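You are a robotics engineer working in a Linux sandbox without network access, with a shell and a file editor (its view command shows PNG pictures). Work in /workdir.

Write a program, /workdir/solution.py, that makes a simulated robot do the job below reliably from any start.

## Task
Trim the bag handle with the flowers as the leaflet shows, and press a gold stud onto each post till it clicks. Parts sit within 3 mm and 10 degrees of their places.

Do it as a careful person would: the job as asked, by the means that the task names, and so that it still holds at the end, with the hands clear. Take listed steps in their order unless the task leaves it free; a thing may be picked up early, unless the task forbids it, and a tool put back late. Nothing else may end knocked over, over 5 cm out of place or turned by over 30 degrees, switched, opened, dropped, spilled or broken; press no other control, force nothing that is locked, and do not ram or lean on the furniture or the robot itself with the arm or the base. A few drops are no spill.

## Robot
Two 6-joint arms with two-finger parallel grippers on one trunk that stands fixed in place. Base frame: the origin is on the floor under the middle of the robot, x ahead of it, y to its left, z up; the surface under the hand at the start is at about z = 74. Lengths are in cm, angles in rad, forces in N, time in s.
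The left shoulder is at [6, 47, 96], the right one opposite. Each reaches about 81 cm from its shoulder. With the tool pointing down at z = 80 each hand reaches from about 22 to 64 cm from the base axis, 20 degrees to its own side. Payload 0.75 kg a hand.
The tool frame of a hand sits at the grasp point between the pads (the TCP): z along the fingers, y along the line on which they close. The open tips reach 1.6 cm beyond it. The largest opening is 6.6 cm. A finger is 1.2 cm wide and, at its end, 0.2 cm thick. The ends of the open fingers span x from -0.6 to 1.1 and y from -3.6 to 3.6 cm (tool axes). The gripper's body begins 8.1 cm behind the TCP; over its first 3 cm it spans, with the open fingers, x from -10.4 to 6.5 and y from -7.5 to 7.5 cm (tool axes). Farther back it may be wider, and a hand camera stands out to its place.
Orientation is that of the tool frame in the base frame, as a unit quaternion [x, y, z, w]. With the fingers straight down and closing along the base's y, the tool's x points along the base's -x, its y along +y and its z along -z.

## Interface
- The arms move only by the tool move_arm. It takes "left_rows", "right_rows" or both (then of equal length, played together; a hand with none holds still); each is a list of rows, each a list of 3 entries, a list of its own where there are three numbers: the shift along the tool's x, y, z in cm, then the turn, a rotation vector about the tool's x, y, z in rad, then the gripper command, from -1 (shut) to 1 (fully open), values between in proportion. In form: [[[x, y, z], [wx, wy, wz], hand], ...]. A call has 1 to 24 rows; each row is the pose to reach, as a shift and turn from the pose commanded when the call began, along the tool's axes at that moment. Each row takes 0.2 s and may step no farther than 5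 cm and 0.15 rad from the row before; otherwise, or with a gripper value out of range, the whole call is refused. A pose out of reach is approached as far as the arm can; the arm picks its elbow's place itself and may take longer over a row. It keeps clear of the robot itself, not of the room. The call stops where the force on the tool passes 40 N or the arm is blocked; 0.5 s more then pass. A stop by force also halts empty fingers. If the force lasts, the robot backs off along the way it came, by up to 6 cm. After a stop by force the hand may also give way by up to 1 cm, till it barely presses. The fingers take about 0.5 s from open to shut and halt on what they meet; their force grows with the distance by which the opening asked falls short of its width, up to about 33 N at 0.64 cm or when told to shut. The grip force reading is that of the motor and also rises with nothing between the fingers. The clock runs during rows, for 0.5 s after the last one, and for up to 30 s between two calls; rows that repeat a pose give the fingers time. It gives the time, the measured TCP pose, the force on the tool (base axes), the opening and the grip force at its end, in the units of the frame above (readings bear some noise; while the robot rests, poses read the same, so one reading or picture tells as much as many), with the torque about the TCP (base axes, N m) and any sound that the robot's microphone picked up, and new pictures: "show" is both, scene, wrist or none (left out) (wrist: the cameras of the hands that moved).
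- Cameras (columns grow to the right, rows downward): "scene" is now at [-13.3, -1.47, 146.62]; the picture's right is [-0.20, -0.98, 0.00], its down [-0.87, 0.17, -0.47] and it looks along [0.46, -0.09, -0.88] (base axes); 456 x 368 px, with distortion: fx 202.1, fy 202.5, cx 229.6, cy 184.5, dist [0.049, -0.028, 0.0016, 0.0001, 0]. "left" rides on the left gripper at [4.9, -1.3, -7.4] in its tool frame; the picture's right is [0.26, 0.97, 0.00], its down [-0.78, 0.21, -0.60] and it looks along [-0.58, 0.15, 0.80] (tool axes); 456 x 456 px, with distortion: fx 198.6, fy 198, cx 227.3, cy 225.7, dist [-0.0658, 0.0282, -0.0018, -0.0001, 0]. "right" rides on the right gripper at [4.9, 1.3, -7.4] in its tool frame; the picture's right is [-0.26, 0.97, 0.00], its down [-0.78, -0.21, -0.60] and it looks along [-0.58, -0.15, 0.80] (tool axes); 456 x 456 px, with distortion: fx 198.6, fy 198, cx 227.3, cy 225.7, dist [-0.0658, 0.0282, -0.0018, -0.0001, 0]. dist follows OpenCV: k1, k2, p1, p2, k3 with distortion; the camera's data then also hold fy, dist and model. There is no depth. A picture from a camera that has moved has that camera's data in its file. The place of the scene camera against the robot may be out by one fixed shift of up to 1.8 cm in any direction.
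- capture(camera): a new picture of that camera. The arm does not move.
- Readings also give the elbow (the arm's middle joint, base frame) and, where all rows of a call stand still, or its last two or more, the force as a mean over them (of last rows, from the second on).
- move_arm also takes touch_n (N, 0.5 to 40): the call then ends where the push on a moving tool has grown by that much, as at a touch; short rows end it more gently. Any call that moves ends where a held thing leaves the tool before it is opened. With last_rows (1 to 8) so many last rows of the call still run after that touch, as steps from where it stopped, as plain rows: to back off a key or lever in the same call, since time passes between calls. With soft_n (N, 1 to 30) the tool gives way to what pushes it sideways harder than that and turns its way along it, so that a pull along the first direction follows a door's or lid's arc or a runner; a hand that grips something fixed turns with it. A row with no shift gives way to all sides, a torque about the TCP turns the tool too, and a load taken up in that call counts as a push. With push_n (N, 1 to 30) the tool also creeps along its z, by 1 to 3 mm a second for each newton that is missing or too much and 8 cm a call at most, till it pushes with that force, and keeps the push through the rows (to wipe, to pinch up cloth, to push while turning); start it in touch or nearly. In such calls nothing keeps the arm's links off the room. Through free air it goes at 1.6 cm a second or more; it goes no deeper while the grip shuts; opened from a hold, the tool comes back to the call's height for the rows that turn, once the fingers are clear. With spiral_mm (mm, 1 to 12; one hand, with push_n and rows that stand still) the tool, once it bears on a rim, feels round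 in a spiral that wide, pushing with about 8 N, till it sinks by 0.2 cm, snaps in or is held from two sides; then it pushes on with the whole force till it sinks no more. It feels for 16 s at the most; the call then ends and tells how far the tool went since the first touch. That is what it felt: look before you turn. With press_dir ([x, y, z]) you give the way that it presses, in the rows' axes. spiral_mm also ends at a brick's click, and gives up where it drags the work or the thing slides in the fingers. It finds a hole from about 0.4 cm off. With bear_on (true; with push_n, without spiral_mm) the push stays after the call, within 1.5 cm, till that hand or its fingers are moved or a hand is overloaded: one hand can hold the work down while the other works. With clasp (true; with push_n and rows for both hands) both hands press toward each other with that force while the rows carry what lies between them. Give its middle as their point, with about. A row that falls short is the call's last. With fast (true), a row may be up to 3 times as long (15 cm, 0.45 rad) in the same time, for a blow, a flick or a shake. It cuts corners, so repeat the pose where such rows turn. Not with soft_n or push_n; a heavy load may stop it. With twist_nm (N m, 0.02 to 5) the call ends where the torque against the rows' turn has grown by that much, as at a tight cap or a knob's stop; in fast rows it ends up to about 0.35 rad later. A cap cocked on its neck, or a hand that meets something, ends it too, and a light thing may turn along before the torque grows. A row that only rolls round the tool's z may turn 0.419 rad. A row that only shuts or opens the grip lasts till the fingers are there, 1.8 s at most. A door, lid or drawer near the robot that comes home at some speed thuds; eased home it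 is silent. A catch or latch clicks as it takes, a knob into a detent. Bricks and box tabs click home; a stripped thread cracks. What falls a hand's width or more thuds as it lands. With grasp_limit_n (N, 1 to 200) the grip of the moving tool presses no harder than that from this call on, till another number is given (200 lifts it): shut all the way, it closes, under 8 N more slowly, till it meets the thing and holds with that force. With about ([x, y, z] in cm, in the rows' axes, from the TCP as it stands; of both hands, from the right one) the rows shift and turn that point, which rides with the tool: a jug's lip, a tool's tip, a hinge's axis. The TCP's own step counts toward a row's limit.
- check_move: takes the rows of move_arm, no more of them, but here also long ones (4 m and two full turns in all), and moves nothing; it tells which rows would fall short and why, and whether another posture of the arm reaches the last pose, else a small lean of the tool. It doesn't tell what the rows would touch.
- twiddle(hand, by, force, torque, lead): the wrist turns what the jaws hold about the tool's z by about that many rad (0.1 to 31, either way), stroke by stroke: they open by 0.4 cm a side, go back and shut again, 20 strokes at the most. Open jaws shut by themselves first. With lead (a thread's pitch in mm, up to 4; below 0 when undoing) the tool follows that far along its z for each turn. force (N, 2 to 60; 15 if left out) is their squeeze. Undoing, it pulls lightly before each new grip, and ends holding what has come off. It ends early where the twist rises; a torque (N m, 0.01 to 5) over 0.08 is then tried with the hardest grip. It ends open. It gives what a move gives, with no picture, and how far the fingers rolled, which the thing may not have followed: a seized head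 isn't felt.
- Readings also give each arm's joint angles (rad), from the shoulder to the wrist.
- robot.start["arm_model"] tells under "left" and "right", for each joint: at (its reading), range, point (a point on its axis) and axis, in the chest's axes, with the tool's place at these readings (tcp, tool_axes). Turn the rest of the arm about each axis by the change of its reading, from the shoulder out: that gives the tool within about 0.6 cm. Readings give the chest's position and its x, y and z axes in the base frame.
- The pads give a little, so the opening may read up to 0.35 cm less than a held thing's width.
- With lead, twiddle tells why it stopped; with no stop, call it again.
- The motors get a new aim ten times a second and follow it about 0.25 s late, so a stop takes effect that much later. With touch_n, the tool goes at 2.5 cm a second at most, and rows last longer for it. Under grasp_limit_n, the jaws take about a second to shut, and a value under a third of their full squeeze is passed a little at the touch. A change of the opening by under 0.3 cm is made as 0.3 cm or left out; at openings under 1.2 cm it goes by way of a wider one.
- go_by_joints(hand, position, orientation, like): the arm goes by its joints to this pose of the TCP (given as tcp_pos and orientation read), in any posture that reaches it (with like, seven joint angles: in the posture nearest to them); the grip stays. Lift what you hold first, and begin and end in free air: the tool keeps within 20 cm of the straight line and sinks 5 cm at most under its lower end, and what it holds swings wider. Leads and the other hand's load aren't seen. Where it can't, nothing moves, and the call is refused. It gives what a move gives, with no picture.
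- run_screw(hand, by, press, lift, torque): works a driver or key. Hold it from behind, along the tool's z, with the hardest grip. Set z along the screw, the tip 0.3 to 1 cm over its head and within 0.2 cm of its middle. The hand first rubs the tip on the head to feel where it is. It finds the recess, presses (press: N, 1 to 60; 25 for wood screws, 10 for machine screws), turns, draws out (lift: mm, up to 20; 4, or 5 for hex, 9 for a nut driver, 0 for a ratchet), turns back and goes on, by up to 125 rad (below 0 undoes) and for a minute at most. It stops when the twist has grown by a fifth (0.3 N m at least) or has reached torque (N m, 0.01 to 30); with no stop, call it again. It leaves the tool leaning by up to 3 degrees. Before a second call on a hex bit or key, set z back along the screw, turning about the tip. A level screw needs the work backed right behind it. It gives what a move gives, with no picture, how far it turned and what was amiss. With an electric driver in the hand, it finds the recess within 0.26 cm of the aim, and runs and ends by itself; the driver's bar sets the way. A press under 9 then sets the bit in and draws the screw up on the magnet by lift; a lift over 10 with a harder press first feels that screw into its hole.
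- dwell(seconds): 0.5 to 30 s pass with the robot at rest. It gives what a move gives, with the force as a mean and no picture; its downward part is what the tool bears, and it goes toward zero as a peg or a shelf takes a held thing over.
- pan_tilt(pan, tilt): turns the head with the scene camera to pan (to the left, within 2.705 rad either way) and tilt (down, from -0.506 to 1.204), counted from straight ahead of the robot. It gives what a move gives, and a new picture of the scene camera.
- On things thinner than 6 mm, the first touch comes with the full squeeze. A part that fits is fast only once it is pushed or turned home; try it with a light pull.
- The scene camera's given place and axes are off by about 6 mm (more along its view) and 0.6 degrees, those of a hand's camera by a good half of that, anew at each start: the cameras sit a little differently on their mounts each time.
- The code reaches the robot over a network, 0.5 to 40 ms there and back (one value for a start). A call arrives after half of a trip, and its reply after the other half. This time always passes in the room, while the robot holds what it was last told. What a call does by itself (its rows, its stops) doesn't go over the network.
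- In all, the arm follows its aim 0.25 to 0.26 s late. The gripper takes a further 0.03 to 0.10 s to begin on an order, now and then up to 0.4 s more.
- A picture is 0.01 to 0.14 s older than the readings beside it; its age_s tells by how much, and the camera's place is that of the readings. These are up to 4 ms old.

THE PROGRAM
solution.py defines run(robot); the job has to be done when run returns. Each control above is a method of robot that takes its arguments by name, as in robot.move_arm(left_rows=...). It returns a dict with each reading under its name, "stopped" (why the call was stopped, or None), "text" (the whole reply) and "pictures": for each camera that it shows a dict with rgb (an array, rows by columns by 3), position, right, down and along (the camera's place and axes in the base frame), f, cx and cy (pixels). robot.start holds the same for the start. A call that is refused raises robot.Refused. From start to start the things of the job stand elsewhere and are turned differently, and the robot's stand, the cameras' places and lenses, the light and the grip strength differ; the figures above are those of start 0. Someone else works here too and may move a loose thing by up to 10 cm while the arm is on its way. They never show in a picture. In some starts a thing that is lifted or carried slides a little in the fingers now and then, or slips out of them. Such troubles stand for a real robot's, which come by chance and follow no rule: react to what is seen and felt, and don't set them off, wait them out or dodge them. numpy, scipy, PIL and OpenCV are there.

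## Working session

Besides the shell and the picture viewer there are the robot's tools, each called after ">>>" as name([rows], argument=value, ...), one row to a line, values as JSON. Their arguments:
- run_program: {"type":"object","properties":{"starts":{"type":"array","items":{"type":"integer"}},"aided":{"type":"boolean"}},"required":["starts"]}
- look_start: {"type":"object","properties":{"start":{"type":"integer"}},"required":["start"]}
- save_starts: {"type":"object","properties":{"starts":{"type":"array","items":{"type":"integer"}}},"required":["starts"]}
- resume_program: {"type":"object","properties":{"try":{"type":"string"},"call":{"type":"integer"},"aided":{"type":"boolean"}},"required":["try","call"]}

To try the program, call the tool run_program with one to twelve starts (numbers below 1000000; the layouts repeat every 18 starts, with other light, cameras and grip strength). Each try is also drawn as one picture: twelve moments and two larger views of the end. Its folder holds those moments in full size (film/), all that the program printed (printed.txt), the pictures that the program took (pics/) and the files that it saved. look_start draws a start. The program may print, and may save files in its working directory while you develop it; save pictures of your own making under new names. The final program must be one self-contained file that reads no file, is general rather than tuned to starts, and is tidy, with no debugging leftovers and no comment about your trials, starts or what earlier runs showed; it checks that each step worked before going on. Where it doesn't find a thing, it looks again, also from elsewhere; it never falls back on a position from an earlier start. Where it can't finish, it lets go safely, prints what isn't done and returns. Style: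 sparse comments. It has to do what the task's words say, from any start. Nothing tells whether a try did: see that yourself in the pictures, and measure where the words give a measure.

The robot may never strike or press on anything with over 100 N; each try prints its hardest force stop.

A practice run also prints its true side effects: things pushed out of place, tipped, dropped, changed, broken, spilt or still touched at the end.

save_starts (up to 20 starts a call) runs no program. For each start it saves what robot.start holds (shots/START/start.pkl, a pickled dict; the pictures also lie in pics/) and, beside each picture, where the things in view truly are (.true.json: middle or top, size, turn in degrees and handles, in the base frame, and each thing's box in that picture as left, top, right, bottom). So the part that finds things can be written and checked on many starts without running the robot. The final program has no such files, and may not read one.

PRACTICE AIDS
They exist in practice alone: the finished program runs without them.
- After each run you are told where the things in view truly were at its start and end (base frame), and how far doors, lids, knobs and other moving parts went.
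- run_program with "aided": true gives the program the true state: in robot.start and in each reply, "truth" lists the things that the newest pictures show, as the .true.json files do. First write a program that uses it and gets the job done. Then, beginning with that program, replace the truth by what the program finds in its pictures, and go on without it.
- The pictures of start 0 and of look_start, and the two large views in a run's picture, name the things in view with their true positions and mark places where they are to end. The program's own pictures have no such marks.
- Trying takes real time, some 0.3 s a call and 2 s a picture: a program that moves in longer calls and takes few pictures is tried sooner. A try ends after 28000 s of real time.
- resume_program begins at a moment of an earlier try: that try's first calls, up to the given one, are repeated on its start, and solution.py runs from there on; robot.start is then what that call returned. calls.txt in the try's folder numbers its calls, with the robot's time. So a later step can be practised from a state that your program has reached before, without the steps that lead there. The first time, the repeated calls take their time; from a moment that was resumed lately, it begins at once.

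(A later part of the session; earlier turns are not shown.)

```bash
cd /workdir && cat src/g_job.py
```

```text
# ---------------------------------------------------------------- the job

# The leaflet's colours, from the ring to the red tab.
COLOURS = {'large': ('pink', 'blue', 'white', 'purple', 'yellow'), 'small': ('white', 'yellow', 'red', 'pink', 'blue')}
RELEASE = {'large': 0.3, 'small': 0.8, 'stud': 0.85}
DITHER = [(0, 0, 0), (0, 0, 0), (0, 0.15, 0), (0, -0.15, 0), (0.15, 0, 0), (-0.15, 0, 0)]
WIGGLE = [(r * np.cos(40 * r), r * np.sin(40 * r), 1.05) for r in np.linspace(0.08, 0.35, 16)] + [(0, 0, 0.9)]
CARRY = 78.2
TRIES = 30
FORCES = (33, 36, 38)
STUD_TOP = 2.25
SWEEP = [(x, y, TABLE) for x in (30, 44, 58) for y in (-32, -11, 10, 31, 52)]
ACROSS = [(0, y, 0) for y in (0, -1.4, 1.4)]
WIDE = [(x, y, 0) for x in (0, -2, 2) for y in (0, -2, 2)]
FAR, NEAR = (40, 30, 20, 12, 8, 8, 5, 3, 2, 2, 2), (8, 6, 4, 3, 2, 2)


class Thing:
    def __init__(self, form, pose):
        self.form, self.pose = form, pose

    def is_near(self, other, distance):
        return other.pose is not None and norm((other.pose - self.pose)[:2, 3]) < distance


class Part(Thing):
    def __init__(self, kind, colour, pose=None):
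        super().__init__(FORMS[kind][0], pose)
        self.kind, self.colour = kind, colour
        self.seated = self.lost = self.may_be_over = False
        self.failed, self.votes, self.turn = [], 0, 0.0

    def settle(self, fit):
        """Takes the one of a fit's like poses that is nearest to what it had."""
        poses = fit.place @ fit.form.turns
        self.form, self.pose = fit.form, poses[np.argmax(poses[:, :3, 0] @ self.pose[:3, 0])]

    def __str__(self):
        return 'a gold stud' if self.kind == 'stud' else 'the %s %s flower' % (self.kind, self.colour)


class Job:
    def __init__(self, robot):
        self.robot = robot
        self.arms = [Arm(robot, 'left'), Arm(robot, 'right')]
        self.flowers = [Part(kind, colour) for kind in COLOURS for colour in COLOURS[kind]]
        self.studs, self.spots, self.fixtures = [], [], []
        self.stacks = [[] for _ in range(5)]
        self.posts, self.room = {}, None
        self.shift = np.zeros(3)
        self.grip, self.shaken = None, False

    # ---- looking

    def use(self, arm):
        for other in self.arms:
            if other is not arm:
                other.park()

    def overview(self, pan=0.0):
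        self.use(None)
        picture = self.robot.pan_tilt(pan=pan, tilt=0.93)['pictures']['scene']
        view = View(picture, table_colour(picture['rgb'].astype(float)))
        view.pose[:3, 3] += self.shift
        return view

    def look(self, point, arms, distance, tilts=(0.1, 0.3, 0.5, 0.7), unlike=None):
        """A hand camera's picture of a point, from the easiest pose and from another side than an earlier one."""
        poses = np.vstack([frame(point) @ turns_of(12) @ leaning(tilt) @ frame((0, 0, -distance)) for tilt in tilts])
        alike = 0 if unlike is None else poses[:, :3, 1] @ unlike.arm.pose[:3, 1]
        strains = [worst(self.room.strain(arm, poses), 0.95 * ramp(alike, 0.2, 0.9)) for arm in arms]
        arm, strain = min(zip(arms, strains), key=lambda pair: pair[1].min())
        if strain.min() > 1.1:
            return None
        self.use(arm)
        arm.rise()
        arm.move(poses[strain.argmin()], opening=None if self.grip else OPEN, show='wrist')
        return arm.view()

    def survey(self):
        for arm in self.arms:
            arm.park()
            arm.resync()
        for pan in (0.0, 0.25, -0.25):
            view = self.overview(pan)
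            handle = find_handle(view)
            if handle is not None:
                break
        else:
            raise Trouble('the handle was not found')
        self.room = Room(handle, find_back(view, handle))
        for arm in self.arms[::-1]:
            self.study_handle(arm)
        self.shift = np.mean([(posts[2] - handle)[:3, 3] for posts in self.posts.values()], axis=0) * (1, 1, 0)
        view.pose[:3, 3] += self.shift
        handle = frame(self.shift) @ handle
        self.room = Room(handle, find_back(view, handle))
        self.spots = find_spots(view)
        self.studs = [Part('stud', 'gold', frame(point)) for point in self.candidates(view, Part('stud', 'gold'))[:5]]
        for group in (self.flowers[:5], self.flowers[5:]):
            found = [points[0] for points in (self.candidates(view, part) for part in group) if points]
            for part in group if found else ():
                part.pose = frame(np.median(found, axis=0))
                part.pose = frame((self.candidates(view, part, 14) + [part.pose[:3, 3]])[0])
        self.fixtures = [Thing(POST_FORM, handle @ post_pose(k)) for k in range(5)]

    def study_handle(self, arm):
        self.posts[arm] = posts = [self.room.handle @ post_pose(k) for k in range(5)]
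        for index in sorted(range(5), key=lambda k: norm((posts[k] - arm.base)[:3, 3]))[:3]:
            view = self.look(posts[index][:3, 3], [arm], 14)
            if view is not None and self.sight_handle(view, index, WIDE):
                self.posts[arm] = [posts[index] @ inv(post_pose(index)) @ post_pose(k) for k in range(5)]
                return
        raise Trouble('the %s hand does not see the handle' % arm.side)

    def sight_handle(self, view, index, offsets=()):
        """Corrects where the arm has a post; with offsets, from several rough guesses."""
        guess = self.posts[view.arm][index]
        fits = [fit_handle(view, guess @ frame(offset), index, self.stacks, [1, 1, 1, 0.04, 0.04, 0.04], FAR) for offset in offsets]
        fits = fits or [fit_handle(view, guess, index, self.stacks, [0.2, 0.2, 0.2, 0.01, 0.01, 0.01], NEAR)]
        fit = max(fits, key=lambda fit: fit.hits)
        if fit.hits < (70 if offsets is WIDE else 40 if offsets else 25):
            return False
        self.posts[view.arm][index] = fit.place
        return True

    def sight_post(self, view, index, first):
        if not self.sight_handle(view, index, ACROSS if first else ()):
            self.study_handle(view.arm)
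            raise Snag('the handle is lost from sight')
        return self.posts[view.arm][index]

    def watch(self, index, unlike=None):
        """A picture of a post, by a hand that is there already or else from the easiest pose."""
        for arm in self.arms:
            post = self.posts[arm][index]
            if norm((arm.pose - post)[:3, 3]) < 4:
                arm.move(raised(arm.pose, 3), shift=1, free=False, show='wrist')
                view = arm.view()
                break
        else:
            view = self.look(post[:3, 3], self.arms, 8, (0.1, 0.3, 0.5, 0.7, 0.85), unlike)
        if view is None:
            raise Snag('post %d cannot be looked at' % (index + 1))
        self.sight_post(view, index, True)
        return view

    def is_on_post(self, view, part, index):
        """Whether the picture shows a part on the post; notes how it is turned."""
        form = FORMS[part.kind][0]
        seat = raised(self.posts[view.arm][index], SEAT[part.kind])
        if form is STUD:
            fit = fit_part(view, form, 'gold', raised(seat, 0.1), [0.1, 0.1, 0.1, 1e-4, 1e-4, 1e-4], NEAR[2:])
            seen = fit.share > 0.15 and shows_stud(view, self.posts[view.arm][index])
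        else:
            fit = fit_part(view, form, part.colour, with_petal(view, form, part.colour, seat), [0.15, 0.15, 0.4, 0.05, 0.05, 0.15], NEAR)
            seen = fit.share > 0.35
        miss = untwist(inv(seat) @ fit.place)
        if not seen or norm(miss[:2]) > 0.3 or abs(miss[2]) > 0.3:
            return False
        part.form, part.pose, part.turn = form, fit.place, wrap(miss[5], 2 * np.pi / form.count)
        return True

    def others(self, part):
        return [other for other in self.flowers + self.studs + self.fixtures if other.pose is not None and not part.is_near(other, 0.9)]

    def candidates(self, view, part, within=np.inf):
        """Places at which the picture may show the part, the likeliest first."""
        if part.kind == 'stud':
            found = find_studs(view, self.room.handle, TABLE if part.pose is None else part.pose[2, 3], part.pose is not None)
        else:
            found = find_flowers(view, part.form.radius, part.colour, PEG if part.pose is None else part.pose[2, 3])
        known = [(other.pose[:3, 3], other.form.radius + 0.5) for other in self.flowers + self.studs
                 if other is not part and other.colour == part.colour and other.pose is not None and (other.seated or other.kind == 'large')]
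        if part.kind == 'stud':
            known += [(other.pose[:3, 3], other.form.radius) for other in self.flowers if other.seated and other.colour == 'yellow']
        if part.colour == 'red':
            known.append((apply(self.room.handle, (17, 0, 0)), 3))
        ranked = []
        for score, point in found:
            away = 0 if part.pose is None else norm((point - part.pose[:3, 3])[:2])
            behind = point[0] > min(np.interp(point[1], GRID[0, :, 1], self.room.back), 74) or point[1] < -44
            if away < within and not behind and all(norm((point - place)[:2]) > radius for place, radius in known):
                ranked.append((away / 20 - score, len(ranked), point))
        return [point for _, _, point in sorted(ranked)]

    def sight(self, view, part, within):
        """Finds a part in a hand camera's picture and notes its pose; for a lost one, pictures vote on how it lies."""
        for point in self.candidates(view, part, within)[:4]:
            if part.lost:
                fits = fits_fallen(view, part.kind, part.colour, point)
            else:
                fits = [fit_loose(view, part.form, part.colour, frame(point, part.pose[:3, :3]), 0.05)]
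            bias = {STUD: 0.03, STUD_OVER: 0 if part.may_be_over else -0.4}
            scores = np.array([fit.match + 0.3 * fit.place[2, 2] + bias.get(fit.form, 0) for fit in fits])
            if is_sound(fits[scores.argmax()]):
                if part.lost:
                    part.votes = scores = part.votes + scores
                part.settle(fits[scores.argmax()])
                return True
        return False

    def places(self, part):
        """Where to look for a part: where it last was, where the head sees the like, and all over the table."""
        last = self.room.handle[:3, 3] if part.pose is None else part.pose[:3, 3]
        if part.pose is not None:
            yield last
        view = self.overview()
        self.spots = find_spots(view)
        yield from self.candidates(view, part)[:3]
        yield from sorted(SWEEP, key=lambda point: norm(point - last))

    def search(self, part):
        """Finds a lost part, and sees from near and aslant how it lies."""
        part.lost = True
        for point in self.places(part):
            part.pose, part.votes = frame((point[0], point[1], TABLE + 0.5)), 0
            view = self.look(part.pose[:3, 3], self.arms, 14)
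            if view is not None and self.sight(view, part, 20):
                view, seen, part.votes = None, [], 0
                for _ in range(2 if part.kind == 'stud' else 1):
                    view = self.look(part.pose[:3, 3], self.arms, 5, (0.45, 0.6, 0.75), view)
                    seen += [] if view is None else [self.sight(view, part, 2.5)]
                if any(seen) or not seen:
                    part.lost = False
                    return
        raise Trouble('%s was not found' % part)

    # ---- choosing

    def holds(self, part):
        on_top = part.form is SMALL and any(part.is_near(other, 2.5) for other in self.flowers[:5])
        return ON_TOP if on_top else HOLDS[part.form]

    def clear_spots(self, others):
        return [frame(spot) for spot in self.spots
                if all(norm((other.pose[:3, 3] - spot)[:2]) > other.form.radius + 4 for other in others)]

    def onward(self, part, start, index, arms, others=(), failed=()):
        """The easiest grip that takes a part straight to its post or, if it lies wrong, turns it over."""
        grips = []
        for arm in arms:
            if part.form in FLIPS:
                grips += [Grip(self.room, arm, FLIPS[part.form], start, spot @ turns_of(24), others, failed)
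                          for spot in self.clear_spots(self.others(part))[:4]]
            else:
                seat = raised(self.posts[arm][index], SEAT[part.kind])
                holds = self.holds(part) if start is part.pose else HOLDS[part.form]
                grips.append(Grip(self.room, arm, holds, start, seat @ part.form.turns, others, failed))
                grips[-1].seat = inv(seat) @ grips[-1].goal
        if not grips:
            raise Trouble('there is no room to turn %s over' % part)
        return easiest(grips)

    def choose(self, part, index, arms):
        """A grip that gets the part on or, where that is too awkward, to a clear spot on the way."""
        others = self.others(part)
        best = self.onward(part, part.pose, index, arms, others, part.failed)
        least = best.strain - 0.12
        for spot in self.clear_spots(others)[:5] if best.strain > 0.8 else ():
            for goals in spot @ (turns_of(8)[:, None] if part.form is STUD_LYING else turns_of(24)[None]):
                for arm in arms:
                    first = Grip(self.room, arm, self.holds(part), part.pose, goals, others, part.failed)
                    if first.strain < least:
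                        strain = worst(first.strain, self.onward(part, first.goal, index, self.arms).strain)
                        if strain < least:
                            best, least = first, strain - 0.05
        return best

    # ---- handling

    def home_in(self, arm, goal, aim, heights, tolerance):
        """Comes down over a goal that is measured anew in each picture; it does not bear down on what it meets."""
        for step, height in enumerate(heights + heights[-1:] * 3):
            last, trim = step >= len(heights) - 1, arm.trim
            arm.move(raised(goal, height), show='wrist')
            short = arm.pose[2, 3] - goal[2, 3] - height
            if short > 0.2 and (last or height < 1):
                arm.trim = trim
            if step and short > 0.5:
                raise Snag('something is in the way')
            goal = aim(arm.view(), step == 0)
            miss = (arm.pose - raised(goal, height))[:3, 3]
            if last and norm(miss[:2]) < tolerance and abs(miss[2]) < 0.15:
                break
        if short > 0.2:
            arm.move(raised(arm.pose, 0.1), free=False)

    def approach(self, part, index):
        """Brings the best hand near enough to see a part and its neighbours; gives the grip for it."""
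        if part.lost or part.pose is None:
            self.search(part)
        grip = self.choose(part, index, self.arms)
        arm, before = grip.arm, Thing(part.form, part.pose)
        stands = np.array([raised(part.pose @ grip.tool @ frame((0, 0, -back)), up) for back, up in ((10, 0), (6, 4), (4, 7))])
        self.use(arm)
        arm.rise()
        part.failed.append(part.pose @ grip.tool)
        arm.move(stands[np.argmin(self.room.strain(arm, stands) + (0, 0.15, 0.3))], opening=OPEN, show='wrist')
        part.failed.pop()
        view = arm.view()
        if not self.sight(view, part, 14) or not part.is_near(before, 3):
            part.lost = True
            raise Snag('%s has moved' % part)
        for other in self.flowers + self.studs:
            if other is not part and part.is_near(other, 8) and not (other.seated or other.lost or other.kind == part.kind == 'stud'):
                self.sight(view, other, 4)
        return self.choose(part, index, [arm])

    def take(self, part, index):
        def aim(view, first):
            turn = [1e-4, 1e-4, 0.1 if part.form is STUD_LYING else 1e-4] if part.kind == 'stud' else [0.04, 0.04, 0.1]
            fit = fit_part(view, part.form, part.colour, part.pose, [0.7 if first else 0.3] * 3 + turn, (16, 12) * first + NEAR)
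            if fit.share > (0.6 if first else 0.3):
                part.pose = fit.place
            elif not (self.sight(view, part, 3) if first else fit.share > 0.15):
                raise Snag('%s is lost from sight' % part)
            part.pose = raised(part.pose, max(TABLE - 0.1 - apply(part.pose, part.form.shape)[..., 2].min(), 0))
            return part.pose @ grip.tool

        grip = self.approach(part, index)
        arm = grip.arm
        part.failed.append(part.pose @ grip.tool)
        arm.grip = 2 * grip.holds.opening / OPEN - 1
        try:
            self.home_in(arm, part.pose @ grip.tool, aim, [4.5, 1.8, 0.5, 0], 0.15)
        except Snag:
            part.lost = True
            raise
        grip.tool, grip.part = inv(part.pose) @ arm.pose, part
        if part.pose[2, 3] > TABLE + 0.9 and part.kind != 'stud':
            self.fixtures.append(Thing(PEG_FORM, raised(part.pose, -0.8)))
        self.grip = grip
        arm.fingers(0, grasp_limit_n=200 if part.kind == 'stud' else 20)
        self.check_hold()
        arm.move(raised(arm.pose, max(CARRY - part.pose[2, 3], 2)), shift=0.7, free=False, show='wrist')
        self.sight_held(arm.view(), True)
        part.failed.clear()

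    def is_held(self):
        return abs(self.grip.arm.opening - self.grip.holds.width) < (0.2 if self.grip.part.kind == 'stud' else 0.6)

    def check_hold(self):
        if not self.is_held():
            raise Snag('%s is not in the fingers' % self.grip.part)

    def sight_held(self, view, first):
        grip, part = self.grip, self.grip.part
        self.check_hold()
        slide = 0.3 if first else 0.15
        sigma = [slide, 0.1, slide] + ([0.01, 0.03, 1e-4] if part.kind == 'stud' else [0.05, 0.05, 0.08])
        fit = fit_part(view, part.form, part.colour, grip.arm.pose @ inv(grip.tool), sigma, (12,) * first + NEAR)
        if fit.share > (0.3 if part.kind == 'stud' else 0.45):
            grip.tool = inv(fit.place) @ grip.arm.pose
        part.pose = grip.arm.pose @ inv(grip.tool)

    def let_go(self, gap):
        grip, self.grip = self.grip, None
        grip.part.pose = grip.arm.pose @ inv(grip.tool)
        grip.arm.fingers(min(max(grip.arm.opening, grip.holds.width) + gap, OPEN))

    def lay_down(self):
        """Sets the held part down on a clear spot of the table, turned over if the grip is meant for that."""
        grip, arm, part = self.grip, self.grip.arm, self.grip.part
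        others = self.others(part)
        turns = level((0, 0, 0), yaw_of(grip.goal))[None] if part.form is STUD_LYING and not grip.roll else turns_of(24)
        for spot in sorted(self.clear_spots(others), key=lambda spot: norm((spot - grip.goal)[:3, 3])):
            tip = tipped(part.form, grip.tool, grip.roll) if grip.roll else np.eye(4)
            hovers, ends = raised(spot @ turns @ grip.tool, CARRY - TABLE), spot @ turns @ tip @ grip.tool
            strain = worst(self.room.strain(arm, hovers), self.room.strain(arm, ends), self.room.crowding(ends, arm.opening + 1.5, others))
            if strain.min() < 1.3:
                arm.move(hovers[strain.argmin()], show='wrist')
                view = arm.view()
                self.sight_held(view, True)
                if is_clear(view, spot[:3, 3], part):
                    end = spot @ turns[strain.argmin()] @ tip @ grip.tool
                    if grip.roll:
                        arm.move(raised(end, 3))
                    arm.move(raised(end, 1.0))
                    arm.move(raised(end, -0.2), shift=0.4, free=False)
                    self.check_hold()
                    self.let_go(1.5)
                    part.lost = part.may_be_over = part.lost or bool(grip.roll)
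                    arm.rise()
                    return
        self.spots = find_spots(self.overview())
        raise Snag('there is no clear spot for %s' % part)

    def thread(self, index):
        """Lowers the held part over its post and lets go."""
        grip, arm, part = self.grip, self.grip.arm, self.grip.part

        def goal():
            return self.posts[arm][index] @ frame(dither) @ grip.seat @ grip.tool

        def check_reach():
            if not all(arm.reaches(raised(goal(), height)) for height in (RELEASE[part.kind], 3.6)):
                grip.seat = None
                raise Snag('post %d is out of reach with this grip' % (index + 1))

        def aim(view, first):
            self.sight_held(view, first)
            self.sight_post(view, index, first)
            check_reach()
            return goal()

        def where():
            return (inv(self.posts[arm][index]) @ part.pose)[:3, 3]

        def is_on(*path):
            arm.move(*path, shift=0.3, free=False, show='wrist')
            aim(arm.view(), False)
            return where()[2] < POST_HEIGHT - 0.2 and norm(where()[:2]) < 0.35

        dither, grip.tries = DITHER[0], grip.tries + 1
        check_reach()
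        arm.move(raised(goal(), 3.6), show='wrist')
        aim(arm.view(), True)
        for dither in DITHER:
            self.home_in(arm, goal(), lambda view, _: aim(view, False), [2.5, 1.9], 0.08)
            if norm((where() - dither)[:2]) > 0.25 or where()[2] > POST_HEIGHT + 0.75:
                continue
            if is_on(raised(goal(), 0.9)) or where()[2] < POST_HEIGHT + 0.4 and is_on(*[frame(way) @ goal() for way in WIGGLE]):
                if is_on(raised(arm.pose, RELEASE[part.kind] - where()[2])):
                    self.let_go(1.1 if part.kind == 'stud' else 0.7)
                    return
        grip.seat, part.lost = None, True
        raise Snag('%s missed its post' % part)

    def press(self, arm, index, force):
        """Pushes a stud home with the fingertips."""
        tips = (turns_of(24)[:, None] @ holding([tilt for tilt in TILTS if tilt >= 0], STUD_TOP, STUD_TOP + 0.05)).reshape(-1, 4, 4)
        poses = self.posts[arm][index] @ tips
        turn = Rotation.from_matrix((inv(arm.pose) @ poses)[:, :3, :3]).magnitude()
        tip = tips[np.argmin(self.room.strain(arm, poses, 0.05) + 0.3 * turn)]
        arm.fingers(0.6)
        self.home_in(arm, self.posts[arm][index] @ tip, lambda view, first: self.sight_post(view, index, first) @ tip, [1.2, 0.4], 0.08)
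        arm.press(self.posts[arm][index] @ tip, force)

    def straighten(self, part, index):
        """Grips a flower on its post and turns it to where it belongs."""
        seat = level(SEAT[part.kind] * UP, part.turn)
        grip = easiest(Grip(self.room, arm, self.holds(part), self.posts[arm][index] @ seat, self.posts[arm][index] @ part.form.turns,
                            [other for other in self.others(part) if other.form in (LARGE, SMALL)]) for arm in self.arms)
        arm, tool = grip.arm, seat @ grip.tool
        self.use(arm)
        arm.rise()
        arm.grip = 2 * grip.holds.opening / OPEN - 1
        self.home_in(arm, self.posts[arm][index] @ tool, lambda view, first: self.sight_post(view, index, first) @ tool, [5, 2, 0.7, 0], 0.08)
        post = self.posts[arm][index]
        try:
            arm.fingers(0, grasp_limit_n=8)
            arm.move(post @ level(0.05 * UP, -part.turn) @ inv(post) @ arm.pose, shift=0.1, free=False)
        finally:
            arm.fingers(min(max(arm.opening, grip.holds.width) + 0.7, OPEN))

    def recover(self):
        """Gets clear after a snag; keeps a part that is still held."""
        try:
            if self.grip is not None and not self.is_held():
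                self.grip.part.lost = True
                self.let_go(1.0)
            for arm in self.arms:
                arm.rise()
        except Snag:
            pass

    def is_there(self, part, index):
        """Looks for a part on its post, if need be from a second side; gives the arm that saw it."""
        view = None
        for _ in range(2):
            view = self.watch(index, view)
            part.lost = not self.is_on_post(view, part, index)
            if not part.lost:
                return view.arm
            view.arm.rise()
        return None

    def mount(self, part, index):
        """Gets a part onto its post from wherever it is, and sees or hears that it sits."""
        forces, brought = iter(FORCES + FORCES[-1:] * TRIES), False
        for arm in self.arms:
            arm.clicked = False
        for _ in range(TRIES):
            try:
                if self.grip is None:
                    arm = (brought or self.fixtures[index].is_near(part, 2.5)) and self.is_there(part, index)
                    check, brought, self.shaken = self.shaken or brought and not arm, False, False
                    if check:
                        self.true_up(np.inf)
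                    if arm:
                        if part.kind == 'stud' and not any(hand.clicked for hand in self.arms):
                            if not check:
                                self.press(arm, index, next(forces))
                            if not arm.clicked:
                                continue
                        part.seated = True
                        self.stacks[index].append(part)
                        return
                    self.take(part, index)
                if self.grip.seat is None or self.grip.tries > 2:
                    self.lay_down()
                else:
                    brought = True
                    self.thread(index)
            except Snag:
                self.shaken |= any(abs((inv(self.room.handle) @ arm.pose)[1, 3]) < 9 for arm in self.arms)
                self.recover()
        raise Trouble('%s would not go onto post %d' % (part, index + 1))

    def is_put_right(self, index, limit):
        """Looks at the flowers on a post; puts back one that is off it, and straightens one turned by more than the limit."""
        stack, view, misses = self.stacks[index], None, 0
        for _ in range(10):
            try:
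                view = self.watch(index, view if misses else None)
                gone = [part for part in stack[:2] if not self.is_on_post(view, part, index)]
                askew = [part for part in stack[:2] if abs(part.turn) > np.radians(limit)]
                misses = misses + 1 if gone else 0
                if misses > 2 and gone == stack[-len(gone):]:
                    for part in gone:
                        stack.remove(part)
                        part.seated, part.lost, part.turn = False, True, 0.0
                    for part in gone:
                        self.mount(part, index)
                elif gone:
                    raise Snag('a flower is not seen on its post')
                elif askew:
                    self.straighten(askew[0], index)
                else:
                    return True
            except Snag:
                self.recover()
        return False

    def true_up(self, limit):
        """Gives the posts whose flowers could not be put right."""
        return [index for index in range(5)[::-1] if self.stacks[index] and not self.is_put_right(index, limit)]

    def next_stud(self):
        """A loose stud and an open post that suit each other."""
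        studs = [part for part in self.studs if not part.seated]
        posts = [index for index, stack in enumerate(self.stacks) if len(stack) < 3]
        if not studs:
            self.studs.append(Part('stud', 'gold'))
            return self.studs[-1], posts[0]
        strains = np.array([[self.onward(part, part.pose, index, self.arms, self.others(part)).strain
                             for index in posts] for part in studs])
        rows, columns = linear_sum_assignment(np.minimum(strains, 1.3) ** 2)
        row, column = min(zip(rows, columns), key=lambda pair: posts[pair[1]])
        return studs[row], posts[column]

    def work(self):
        self.survey()
        for layer in (self.flowers[:5], self.flowers[5:]):
            for index, part in enumerate(layer):
                self.mount(part, index)
            self.true_up(4.5)
        for _ in self.stacks:
            self.mount(*self.next_stud())
        for index in self.true_up(6.5):
            print('Not done: the flowers on post %d do not sit right.' % (index + 1))

    def finish(self):
        """Puts down what is still held and takes the hands clear."""
        for attempt in range(5):
            try:
                if self.grip is not None and attempt < 3:
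                    self.lay_down()
                elif self.grip is not None:
                    self.let_go(1.5)
                self.use(None)
                return
            except Snag:
                self.recover()


def run(robot):
    job = Job(robot)
    try:
        job.work()
    except (Trouble, Snag, ValueError) as trouble:
        left = [str(part) for part in job.flowers if not part.seated] + ['%d studs' % (5 - sum(part.seated for part in job.studs))]
        print('Stopped: %s. Not done: %s.' % (trouble, ', '.join(left)))
    finally:
        job.finish()
```

```bash
cd /workdir && cat src/a_geom.py src/b_view.py src/c_model.py
```

```text
"""Trims the flower bag handle: five large flowers, five small flowers, five studs."""
import cv2
import numpy as np
from scipy.optimize import linear_sum_assignment
from scipy.spatial.transform import Rotation

UP = np.array([0.0, 0.0, 1.0])


# ---------------------------------------------------------------- geometry

def rot(vector):
    return Rotation.from_rotvec(vector).as_matrix()


def rotvec(matrix):
    return Rotation.from_matrix(matrix).as_rotvec()


def frame(position=(0, 0, 0), axes=None):
    pose = np.eye(4)
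    pose[:3, 3] = position
    if axes is not None:
        pose[:3, :3] = Rotation.from_matrix(axes).as_matrix()
    return pose


def level(position, yaw):
    return frame(position, rot(yaw * UP))


def turns_of(count):
    return np.array([level((0, 0, 0), 2 * np.pi * k / count) for k in range(count)])


def raised(pose, height):
    return frame(height * UP) @ pose


def inv(pose):
    back = np.eye(4)
    back[:3, :3] = pose[:3, :3].T
    back[:3, 3] = -pose[:3, :3].T @ pose[:3, 3]
    return back


def apply(pose, points):
    return np.asarray(points, float) @ pose[:3, :3].T + pose[:3, 3]


def twist(six):
    return frame(six[:3], rot(six[3:]))


def untwist(pose):
    return np.r_[pose[:3, 3], rotvec(pose[:3, :3])]


def yaw_of(pose):
    return np.arctan2(pose[1, 0] - pose[0, 1], pose[0, 0] + pose[1, 1])


def wrap(angle, period=2 * np.pi):
    return (angle + period / 2) % period - period / 2


def norm(vector):
    return np.linalg.norm(vector, axis=-1)


def ramp(x, zero, one):
    return np.clip((x - zero) / (one - zero), 0, 1)


# ---------------------------------------------------------------- pictures

def table_colour(rgb):
    log = np.log(rgb + 4.0)
    red, blue = log[..., 0] - log[..., 1], log[..., 2] - log[..., 1]
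    green = (red < -0.08) & (red > -0.5) & (blue < 0.04) & (blue > -0.35) & (rgb[..., 1] > 70)
    green &= rgb[..., 1] >= np.percentile(rgb[green, 1], 40)
    return np.median(rgb[green], axis=0)


class View:
    """A picture with its lens, its pose as read and colours balanced on the table top."""

    def __init__(self, picture, table):
        self.rgb = picture['rgb'].astype(np.float32)
        self.size = np.array(self.rgb.shape[1::-1])
        self.pose = frame(picture['position'], np.array([picture[k] for k in ('right', 'down', 'along')]).T)
        self.focal = np.array([picture['f'], picture.get('fy', picture['f'])], float)
        self.middle = np.array([picture['cx'], picture['cy']], float)
        self.dist = np.array(picture.get('dist', np.zeros(5)), float)
        self.white = np.log(table + 4.0) + (0.18, 0.0, 0.07)

    def project(self, points):
        xy = np.clip(points[..., :2] / np.maximum(points[..., 2:], 0.2), -2.5, 2.5)
        x, y = xy[..., 0], xy[..., 1]
        k1, k2, p1, p2, k3 = self.dist
        r2 = x * x + y * y
        gain = 1 + np.minimum(r2, 3) * (k1 + np.minimum(r2, 3) * (k2 + np.minimum(r2, 3) * k3))
        bent = np.stack([x * gain + 2 * p1 * x * y + p2 * (r2 + 2 * x * x),
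                         y * gain + 2 * p2 * x * y + p1 * (r2 + 2 * y * y)], -1)
        return bent * self.focal + self.middle

    def rays(self, pixels):
        pixels = np.asarray(pixels, float)
        rays = np.ones(pixels.shape[:-1] + (3,))
        rays[..., :2] = (pixels - self.middle) / self.focal
        for _ in range(8):
            rays[..., :2] += (pixels - self.project(rays)) / self.focal
        return rays

    def inside(self, pixels, margin=2):
        return np.all((pixels >= margin) & (pixels <= self.size - 1 - margin), axis=-1)

    def sample(self, pixels):
        grid = pixels.reshape(-1, pixels.shape[-2], 2).astype(np.float32)
        if not grid.size:
            return np.zeros(pixels.shape[:-1] + (3,), np.float32)
        return cv2.remap(self.rgb, grid, None, cv2.INTER_LINEAR).reshape(pixels.shape[:-1] + (3,))

    def tones(self, rgb):
        log = np.log(rgb + 4.0) - self.white
        return log[..., 0] - log[..., 1], log[..., 2] - log[..., 1], log[..., 1], log.max(-1)

    def like(self, colour, rgb):
        """How much each colour sample looks like the named material, from 0 to 1."""
        red, blue, green, light = self.tones(rgb)
        lit = ramp(light, -1.5, -1.1)
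        if colour == 'black':
            return ramp(light, -0.8, -1.2)
        if colour == 'pink':
            return lit * ramp(red, 0.15, 0.3) * ramp(blue - 0.2 * red, -0.05, 0.05) * ramp(red - blue, 0.0, 0.1)
        if colour == 'purple':
            return lit * ramp(red, 0.03, 0.15) * ramp(blue, 0.2, 0.35) * ramp(blue - red, 0.0, 0.1)
        if colour == 'blue':
            return lit * ramp(red, 0.0, -0.12) * ramp(blue, 0.1, 0.22)
        if colour == 'red':
            return lit * ramp(red, 0.45, 0.8) * ramp(blue + 0.3 * red, -0.1, 0.1) * ramp(blue - 0.22 * red, 0.05, -0.05)
        if colour == 'yellow':
            strong = np.maximum(ramp(green, -0.9, -0.6), ramp(red + 0.2 * blue, -0.05, -0.2))
            return lit * ramp(blue, -0.35, -0.6) * ramp(red + 0.33 * blue, 0.08, -0.03) * strong
        if colour == 'white':
            return ramp(light, -1.1, -0.7) * ramp(abs(red), 0.13, 0.06) * ramp(abs(blue), 0.14, 0.07)
        if colour == 'table':
            return lit * ramp(red, -0.04, -0.12) * ramp(abs(blue + 0.08), 0.25, 0.15)
        if colour == 'wood':
            return lit * ramp(red, 0.0, 0.15) * ramp(blue, -0.2, -0.4)
        if colour == 'leather':
            return lit * ramp(red + 0.33 * blue, 0.18, 0.26) * ramp(blue + 0.2 * red, 0.0, -0.15)
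        if colour == 'brass':
            return lit * ramp(red + 0.33 * blue, 0.28, 0.18) * ramp(blue, -0.3, -0.5)
        if colour == 'gold':
            return ramp(light, -1.8, -1.4) * ramp(red - 0.7 * blue, -0.05, 0.1) * ramp(red, 0.9, 0.7)
        raise ValueError(colour)

    def edges(self, pixels, normals, reach, inner, outer=None):
        """Looks along each normal for the step out of a material; gives its offset and a weight."""
        step, wing = 0.5, 5
        count = int(reach / step) + wing + 3
        offsets = step * np.arange(-count, count + 1)
        places = pixels[:, None] + offsets[:, None] * normals[:, None]
        rgb = self.sample(places)
        share = self.like(inner, rgb) - (self.like(outer, rgb) if outer else 0)
        if inner == 'gold':
            tones = np.stack(self.tones(rgb)[:3], -1) * (1, 1, 0.3)
            share *= ramp(norm(tones - tones[:, -4:].mean(1, keepdims=True)), 0.1, 0.25)
        total = np.cumsum(share, axis=1)
        at = np.arange(wing + 3, len(offsets) - wing - 3)
        drop = (total[:, at - 1] - total[:, at - wing - 1] - total[:, at + wing] + total[:, at]) / wing
        drop /= 2 if outer else 1
        rows = np.arange(len(pixels))
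        best = np.argmax(drop * (1 - 0.3 * (offsets[at] / reach) ** 2), axis=1)
        weight = ramp(drop[rows, best], 0.3, 0.7)
        best = at[best]
        near = best[:, None] + np.arange(-3, 4)
        slope = norm(rgb[rows[:, None], near + 1] - rgb[rows[:, None], near - 1])
        best = near[rows, np.argmax(slope * np.array([0.7, 0.85, 1, 1, 1, 0.85, 0.7]), axis=1)]
        strip = rgb[rows[:, None], best[:, None] + np.arange(-4, 5)]
        before, after = strip[:, :2].mean(1), strip[:, -2:].mean(1)
        contrast = norm(before - after)
        mix = np.einsum('nkc,nc->nk', strip - after[:, None], before - after) / (contrast[:, None] ** 2 + 1e-6)
        found = offsets[best] + step * (np.clip(mix[:, 1:-1], -0.2, 1.2).sum(1) - 3.5)
        weight *= ramp(contrast, 6, 25) * self.inside(pixels + found[:, None] * normals, 4)
        if inner != 'black':
            weight *= 1 - ramp(self.tones(after)[3], -1.1, -1.5)
        return found, weight


def outline(view, pose, parts, directions=24):
    """Points and outward picture normals on the silhouette of a body made of convex parts."""
    angles = 2 * np.pi * np.arange(directions) / directions
    normals = np.stack([np.cos(angles), np.sin(angles)], 1)
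    reach = view.project(apply(pose, parts)) @ normals.T
    points = np.take_along_axis(parts, reach.argmax(1)[..., None], 1).reshape(-1, 3)
    normals = np.tile(normals, (len(parts), 1))
    probe = (view.project(apply(pose, points)) + 1.5 * normals) @ normals[:directions].T
    free = ~np.all(probe[:, None] < reach.max(1)[None], axis=2).any(1)
    return points[free], normals[free]


def even_outline(view, pose, parts, count=48):
    """The same for one convex part, spaced evenly along its straight sides too."""
    pixels = view.project(apply(pose, parts[0]))
    order = cv2.convexHull(pixels.astype(np.float32), returnPoints=False)[:, 0]
    order = np.r_[order, order[0]]
    steps = np.diff(pixels[order], axis=0)
    run = np.r_[0, np.cumsum(norm(steps) + 1e-9)]
    at = np.interp(np.linspace(0, run[-1], count, endpoint=False), run, np.arange(len(run)))
    points = np.stack([np.interp(at, np.arange(len(run)), axis) for axis in parts[0, order].T], 1)
    steps = steps[at.astype(int)]
    return points, steps[:, ::-1] * (1, -1) / (norm(steps)[:, None] + 1e-9)


# ---------------------------------------------------------------- shapes

def ring(radius, height, count=24):
    turn = np.linspace(0, 2 * np.pi, count, endpoint=False)
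    return np.stack([radius * np.cos(turn), radius * np.sin(turn), 0 * turn + height], 1)


def flower_shape(petals, middle, length, width, egg, slope, height, thick):
    x, y, _ = ring(1, 0, 32).T
    rim = np.stack([length * x, width * y * (1 + egg * x), 0 * x], 1)
    petal = np.vstack([rim + thick / 2 * UP, rim - thick / 2 * UP]) @ rot([0, -slope, 0]).T + (middle, 0, height)
    parts = [petal @ rot(2 * np.pi * k / petals * UP).T for k in range(petals)]
    return np.array(parts + [np.vstack([ring(0.95, 0, 32), ring(0.95, 0.25, 32)])])


class Form:
    """A kind of part in one way of lying. The origin is under its middle; x runs along a petal or toward a lying stud's dome."""

    def __init__(self, shape, count, turn=(0, 0, 0)):
        self.shape = shape @ rot(turn).T
        self.shape -= (0.6 * (count == 1), 0, self.shape[..., 2].min())
        self.count, self.turns = count, turns_of(count)
        self.radius, self.height = norm(self.shape[..., :2]).max(), self.shape[..., 2].max()


LARGE = Form(flower_shape(6, 1.667, 0.85, 0.927, 0.18, 0.298, 0.40, 0.153), 6)
SMALL = Form(flower_shape(5, 1.26, 0.512, 0.565, 0.15, 0.438, 0.32, 0.125), 5)
STUD = Form(np.vstack([ring(0.73, 0)] + [ring(0.73 * np.cos(a), 1.03 + 0.37 * np.sin(a)) for a in np.linspace(0, 1.5, 7)])[None], 24)
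LARGE_OVER, SMALL_OVER, STUD_OVER = (Form(form.shape, form.count, (np.pi, 0, 0)) for form in (LARGE, SMALL, STUD))
STUD_LYING = Form(STUD.shape, 1, (0, np.pi / 2, 0))
PEG_FORM, POST_FORM = (Form(np.vstack([ring(radius, 0), ring(radius, 1.4)])[None], 24) for radius in (0.7, 0.2))
FORMS = {'large': (LARGE, LARGE_OVER), 'small': (SMALL, SMALL_OVER), 'stud': (STUD, STUD_LYING, STUD_OVER)}

# The handle's origin is the foot of the middle post; its x runs from the ring to the red tab.
POST_PITCH, POST_HEIGHT, STRAP_SIDE = 5.6, 1.4, 1.8
STITCH_ROW, STITCH_PITCH, STITCH_MIDDLE, STITCH_HALF = 1.40, 0.5, 0.0, 28
JIG_END, JIG_SIDE, JIG_TOP, JIG_FOOT = 20.45, 3.77, -0.51, -1.32


# Outlines of the open fingertips in the tool frame, with y toward the camera's side.
OPEN, TIP_X, TIP_Z = 6.6, (-0.06, 0.96), 1.6
FINGERS = np.array([[(1.80, 4.70, -2.11), (0.96, 3.3, 1.6), (-0.06, 3.3, 1.6), (-0.55, 3.39, -0.58)],
                    [(1.71, -4.17, -1.51), (0.96, -3.3, 1.6), (-0.06, -3.3, 1.6), (-0.55, -3.34, -0.52)]])


def post_pose(index):
    return frame(((index - 2) * POST_PITCH, 0, 0))


# ---------------------------------------------------------------- fitting shapes to a picture

NUDGE = 1e-4
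NUDGES = [twist(NUDGE * e) for e in np.eye(6)]


class Piece:
    """Something that is seen as part of a fit, with some play about its expected pose."""

    def __init__(self, measure, guess=None, play=(1e-4,) * 6):
        self.measure = measure
        self.pose = self.guess = np.eye(4) if guess is None else guess
        self.play = np.array(play, float)
        self.hits = self.share = self.match = 0


class Fit:
    """The pose of a group of pieces, from distances along picture normals."""

    def __init__(self, view, guess, sigma, pieces, reaches):
        self.view, self.pieces = view, pieces
        self.pose = self.guess = inv(view.pose) @ guess
        self.prior = 1 / np.concatenate([sigma] + [p.play for p in pieces]) ** 2
        for reach in reaches:
            self.refine(reach)
        self.place = view.pose @ self.pose
        self.hits = sum(piece.hits for piece in pieces)

    def pixels(self, pose, points):
        return self.view.project(apply(pose, points))

    def refine(self, reach):
        data, slopes = [], []
        for k, piece in enumerate(self.pieces):
            whole = self.pose @ piece.pose
            points, normals, found, weight = piece.measure(self.view, whole, reach)
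            start = self.pixels(whole, points)
            moved = [self.pose @ n @ piece.pose for n in NUDGES] + [whole @ n for n in NUDGES]
            block = np.stack([np.sum((self.pixels(m, points) - start) * normals, 1) / NUDGE for m in moved], 1)
            slope = np.zeros((len(points), len(self.prior)))
            slope[:, :6], slope[:, 6 * k + 6:6 * k + 12] = block[:, :6], block[:, 6:]
            slopes.append(slope)
            data.append((points, normals, np.sum(start * normals, 1) + found, weight * self.view.inside(start)))
        slopes, weights = np.vstack(slopes), np.concatenate([d[3] for d in data])
        spread = max(reach / 2.5, 0.6)
        for _ in range(4):
            misses = [target - np.sum(self.pixels(self.pose @ p.pose, points) * normals, 1)
                      for p, (points, normals, target, _) in zip(self.pieces, data)]
            miss = np.concatenate(misses)
            trust = weights / (1 + (miss / spread) ** 2) ** 2 / max(spread, 1.0) ** 2
            away = np.concatenate([untwist(inv(b.guess) @ b.pose) for b in [self] + self.pieces])
            info = slopes.T @ (slopes * trust[:, None]) + np.diag(self.prior)
            step = np.linalg.solve(info, slopes.T @ (trust * miss) - self.prior * away).reshape(-1, 6)
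            for body, six in zip([self] + self.pieces, step):
                body.pose = body.pose @ twist(six)
        self.sigma = np.sqrt(np.diag(np.linalg.inv(info))[:6])
        for piece, left, d in zip(self.pieces, misses, data):
            piece.hits = int(np.sum((d[3] > 0.15) & (abs(left) < 1.0)))
            piece.share = piece.hits / max(len(left), 1)
            piece.match = np.sum(ramp(d[3], 0, 0.3) * np.exp(-(left / 0.8) ** 2)) / max(len(left), 1)


def silhouette(parts, colour):
    def measure(view, pose, reach):
        points, normals = (outline if len(parts) > 1 else even_outline)(view, pose, parts)
        return (points, normals) + view.edges(view.project(apply(pose, points)), normals, reach, colour)
    return measure


def crosswise(view, pose, points, along):
    """Unit picture normals of lines that run through the points."""
    tangent = view.project(apply(pose, points + 0.01 * along)) - view.project(apply(pose, points))
    return np.stack([tangent[:, 1], -tangent[:, 0]], 1) / (norm(tangent)[:, None] + 1e-9)


def jig_edges(view, pose, reach):
    eye = inv(pose)[:3, 3]
    corners = np.array([(-1, -1, 0), (1, -1, 0), (1, 1, 0), (-1, 1, 0)]) * (JIG_END, JIG_SIDE, 0)
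    points, normals = [], []
    for a, b in zip(corners, np.roll(corners, -1, 0)):
        along = (b - a) / norm(b - a)
        out = np.cross(along, UP)
        line = a + np.arange(0.5, norm(b - a), 0.7)[:, None] * along
        line += UP * (JIG_FOOT if (eye - a) @ out > 0 else JIG_TOP)
        normal = crosswise(view, pose, line, along)
        inward = view.project(apply(pose, line * (0.99, 0.95, 1) + 0.1 * UP * (line[0, 2] < JIG_TOP))) - view.project(apply(pose, line))
        points.append(line)
        normals.append(normal * -np.sign(np.sum(inward * normal, 1))[:, None])
    points, normals = np.vstack(points), np.vstack(normals)
    found, weight = view.edges(view.project(apply(pose, points)), normals, reach, 'wood', 'table')
    return points, normals, found, 0.3 * weight * (apply(pose, points)[:, 2] > 1)


def stitches(view, pose, reach):
    """The two rows of white stitches: their offset across the strap and, close to the fit, along it."""
    x_axis, y_axis = np.eye(3)[:2]
    centres = np.array([(STITCH_MIDDLE + k * STITCH_PITCH, side * STITCH_ROW, 0)
                        for side in (-1, 1) for k in range(-STITCH_HALF, STITCH_HALF + 1)])
    centres = centres[(apply(pose, centres)[:, 2] > 1) & view.inside(view.project(apply(pose, centres)), 8)]
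    start = view.project(apply(pose, centres))
    across, along = crosswise(view, pose, centres, x_axis), crosswise(view, pose, centres, y_axis)
    inward = view.project(apply(pose, centres * (1, 0.9, 1))) - start
    scale = np.sum(inward * across, 1) / (0.1 * STITCH_ROW)
    across, scale = across * np.sign(scale)[:, None], abs(scale) + 1e-6
    inward = inward / (0.1 * STITCH_ROW * scale[:, None])
    period = (view.project(apply(pose, centres + 0.01 * x_axis)) - start) * (STITCH_PITCH / 0.01)

    wing = np.clip(np.round(0.2 * scale / 0.5), 4, 10).astype(int)
    count = int(2 * min(reach, 8))
    offsets = 0.5 * np.arange(-count - 14, count + 15)
    phase = np.arange(-8, 8) / 8 + 1 / 16
    taper = np.cos(np.pi * phase / 2) ** 2
    rgb = view.sample((start[:, None, None] + offsets[:, None, None] * inward[:, None, None]
                       + phase[:, None] * period[:, None, None]).reshape(len(centres), len(offsets) * 16, 2))
    rgb = rgb.reshape(len(centres), len(offsets), 16, 3)
    pale = rgb[..., 2] + 0.5 * rgb[..., 1]
    profile = pale @ taper / taper.sum()
    leather = view.like('leather', rgb) @ taper / taper.sum()
    rows, at = np.arange(len(centres))[:, None], np.arange(14, len(offsets) - 14)
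    inner, outer = at + wing[:, None], at - wing[:, None]
    ridge = (profile[:, at] - np.maximum(profile[rows, inner], profile[rows, outer])) / (profile[rows, inner] + 20)
    ridge *= ramp(leather[rows, inner + 2], 0.6, 0.9)
    best = at[np.argmax(ridge, axis=1)][:, None]
    weight = ramp(ridge.max(1, initial=0), 0.1, 0.4)
    near = best + np.arange(-3, 4)
    mass = np.maximum(profile[rows, near] - np.maximum(profile[rows, near[:, :1]], profile[rows, near[:, -1:]]), 0) + 1e-6
    shift = np.sum(mass * offsets[near], 1) / mass.sum(1)

    line = pale[rows, near[:, 2:5]].mean(1)
    wave = (line - (line @ taper / taper.sum())[:, None]) @ (taper * np.exp(2j * np.pi * phase)) / taper.sum()
    slide = np.angle(wave) / (2 * np.pi) * np.sum(period * along, 1)
    crisp = ramp(abs(wave) / (line.mean(1) + 20), 0.04, 0.12) * ramp(norm(period), 3, 5) * (reach < 3)
    return (np.vstack([centres, centres]), np.vstack([across, along]), np.r_[shift, slide],
            2 * np.r_[weight, weight * crisp])


def finger_edges(view, pose, reach):
    points, normals = [], []
    for corners in FINGERS * (1, np.sign(inv(pose)[1, 3]), 1):
        middle = view.project(apply(pose, corners.mean(0)))
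        for a, b in zip(corners, corners[1:]):
            along = (b - a) / norm(b - a)
            line = a + np.arange(0.2, norm(b - a) - 0.15, 0.15)[:, None] * along
            normal = crosswise(view, pose, line, along)
            points.append(line)
            normals.append(normal * np.sign((view.project(apply(pose, line)) - middle) @ normal[0])[:, None])
    points, normals = np.vstack(points), np.vstack(normals)
    return (points, normals) + view.edges(view.project(apply(pose, points)), normals, reach, 'black')


def bare_post(view, pose, reach):
    """Where along the strap a post stands, from its yellow against the leather."""
    x_axis = np.eye(3)[0]
    points = np.array([0.45, 0.6, 0.75, 0.9, 1.05])[:, None] * UP
    start = view.project(apply(pose, points))
    sideways = view.project(apply(pose, points + 0.01 * x_axis)) - start
    normals = crosswise(view, pose, points, UP)
    scale = np.sum(sideways * normals, 1) / 0.01
    offsets = 0.05 * np.arange(-46, 47)
    rgb = view.sample(view.project(apply(pose, points[:, None] + offsets[:, None] * x_axis)))
    shine = cv2.blur(view.like('brass', rgb).astype(np.float32), (7, 1))
    leather = cv2.blur(view.like('leather', rgb).astype(np.float32), (7, 1))
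    score = shine[:, 12:-12] * np.minimum(leather[:, :-24], leather[:, 24:])
    score *= abs(offsets[12:-12] * scale[:, None]) < reach + 4
    near = abs(np.arange(score.shape[1]) - score.argmax(1)[:, None]) <= 6
    shift = (score * near) @ offsets[12:-12] / (np.sum(score * near, 1) + 1e-6)
    return points, normals, shift * scale, ramp(score.max(1), 0.15, 0.5) * (1 if reach > 2 else 0.2)
```

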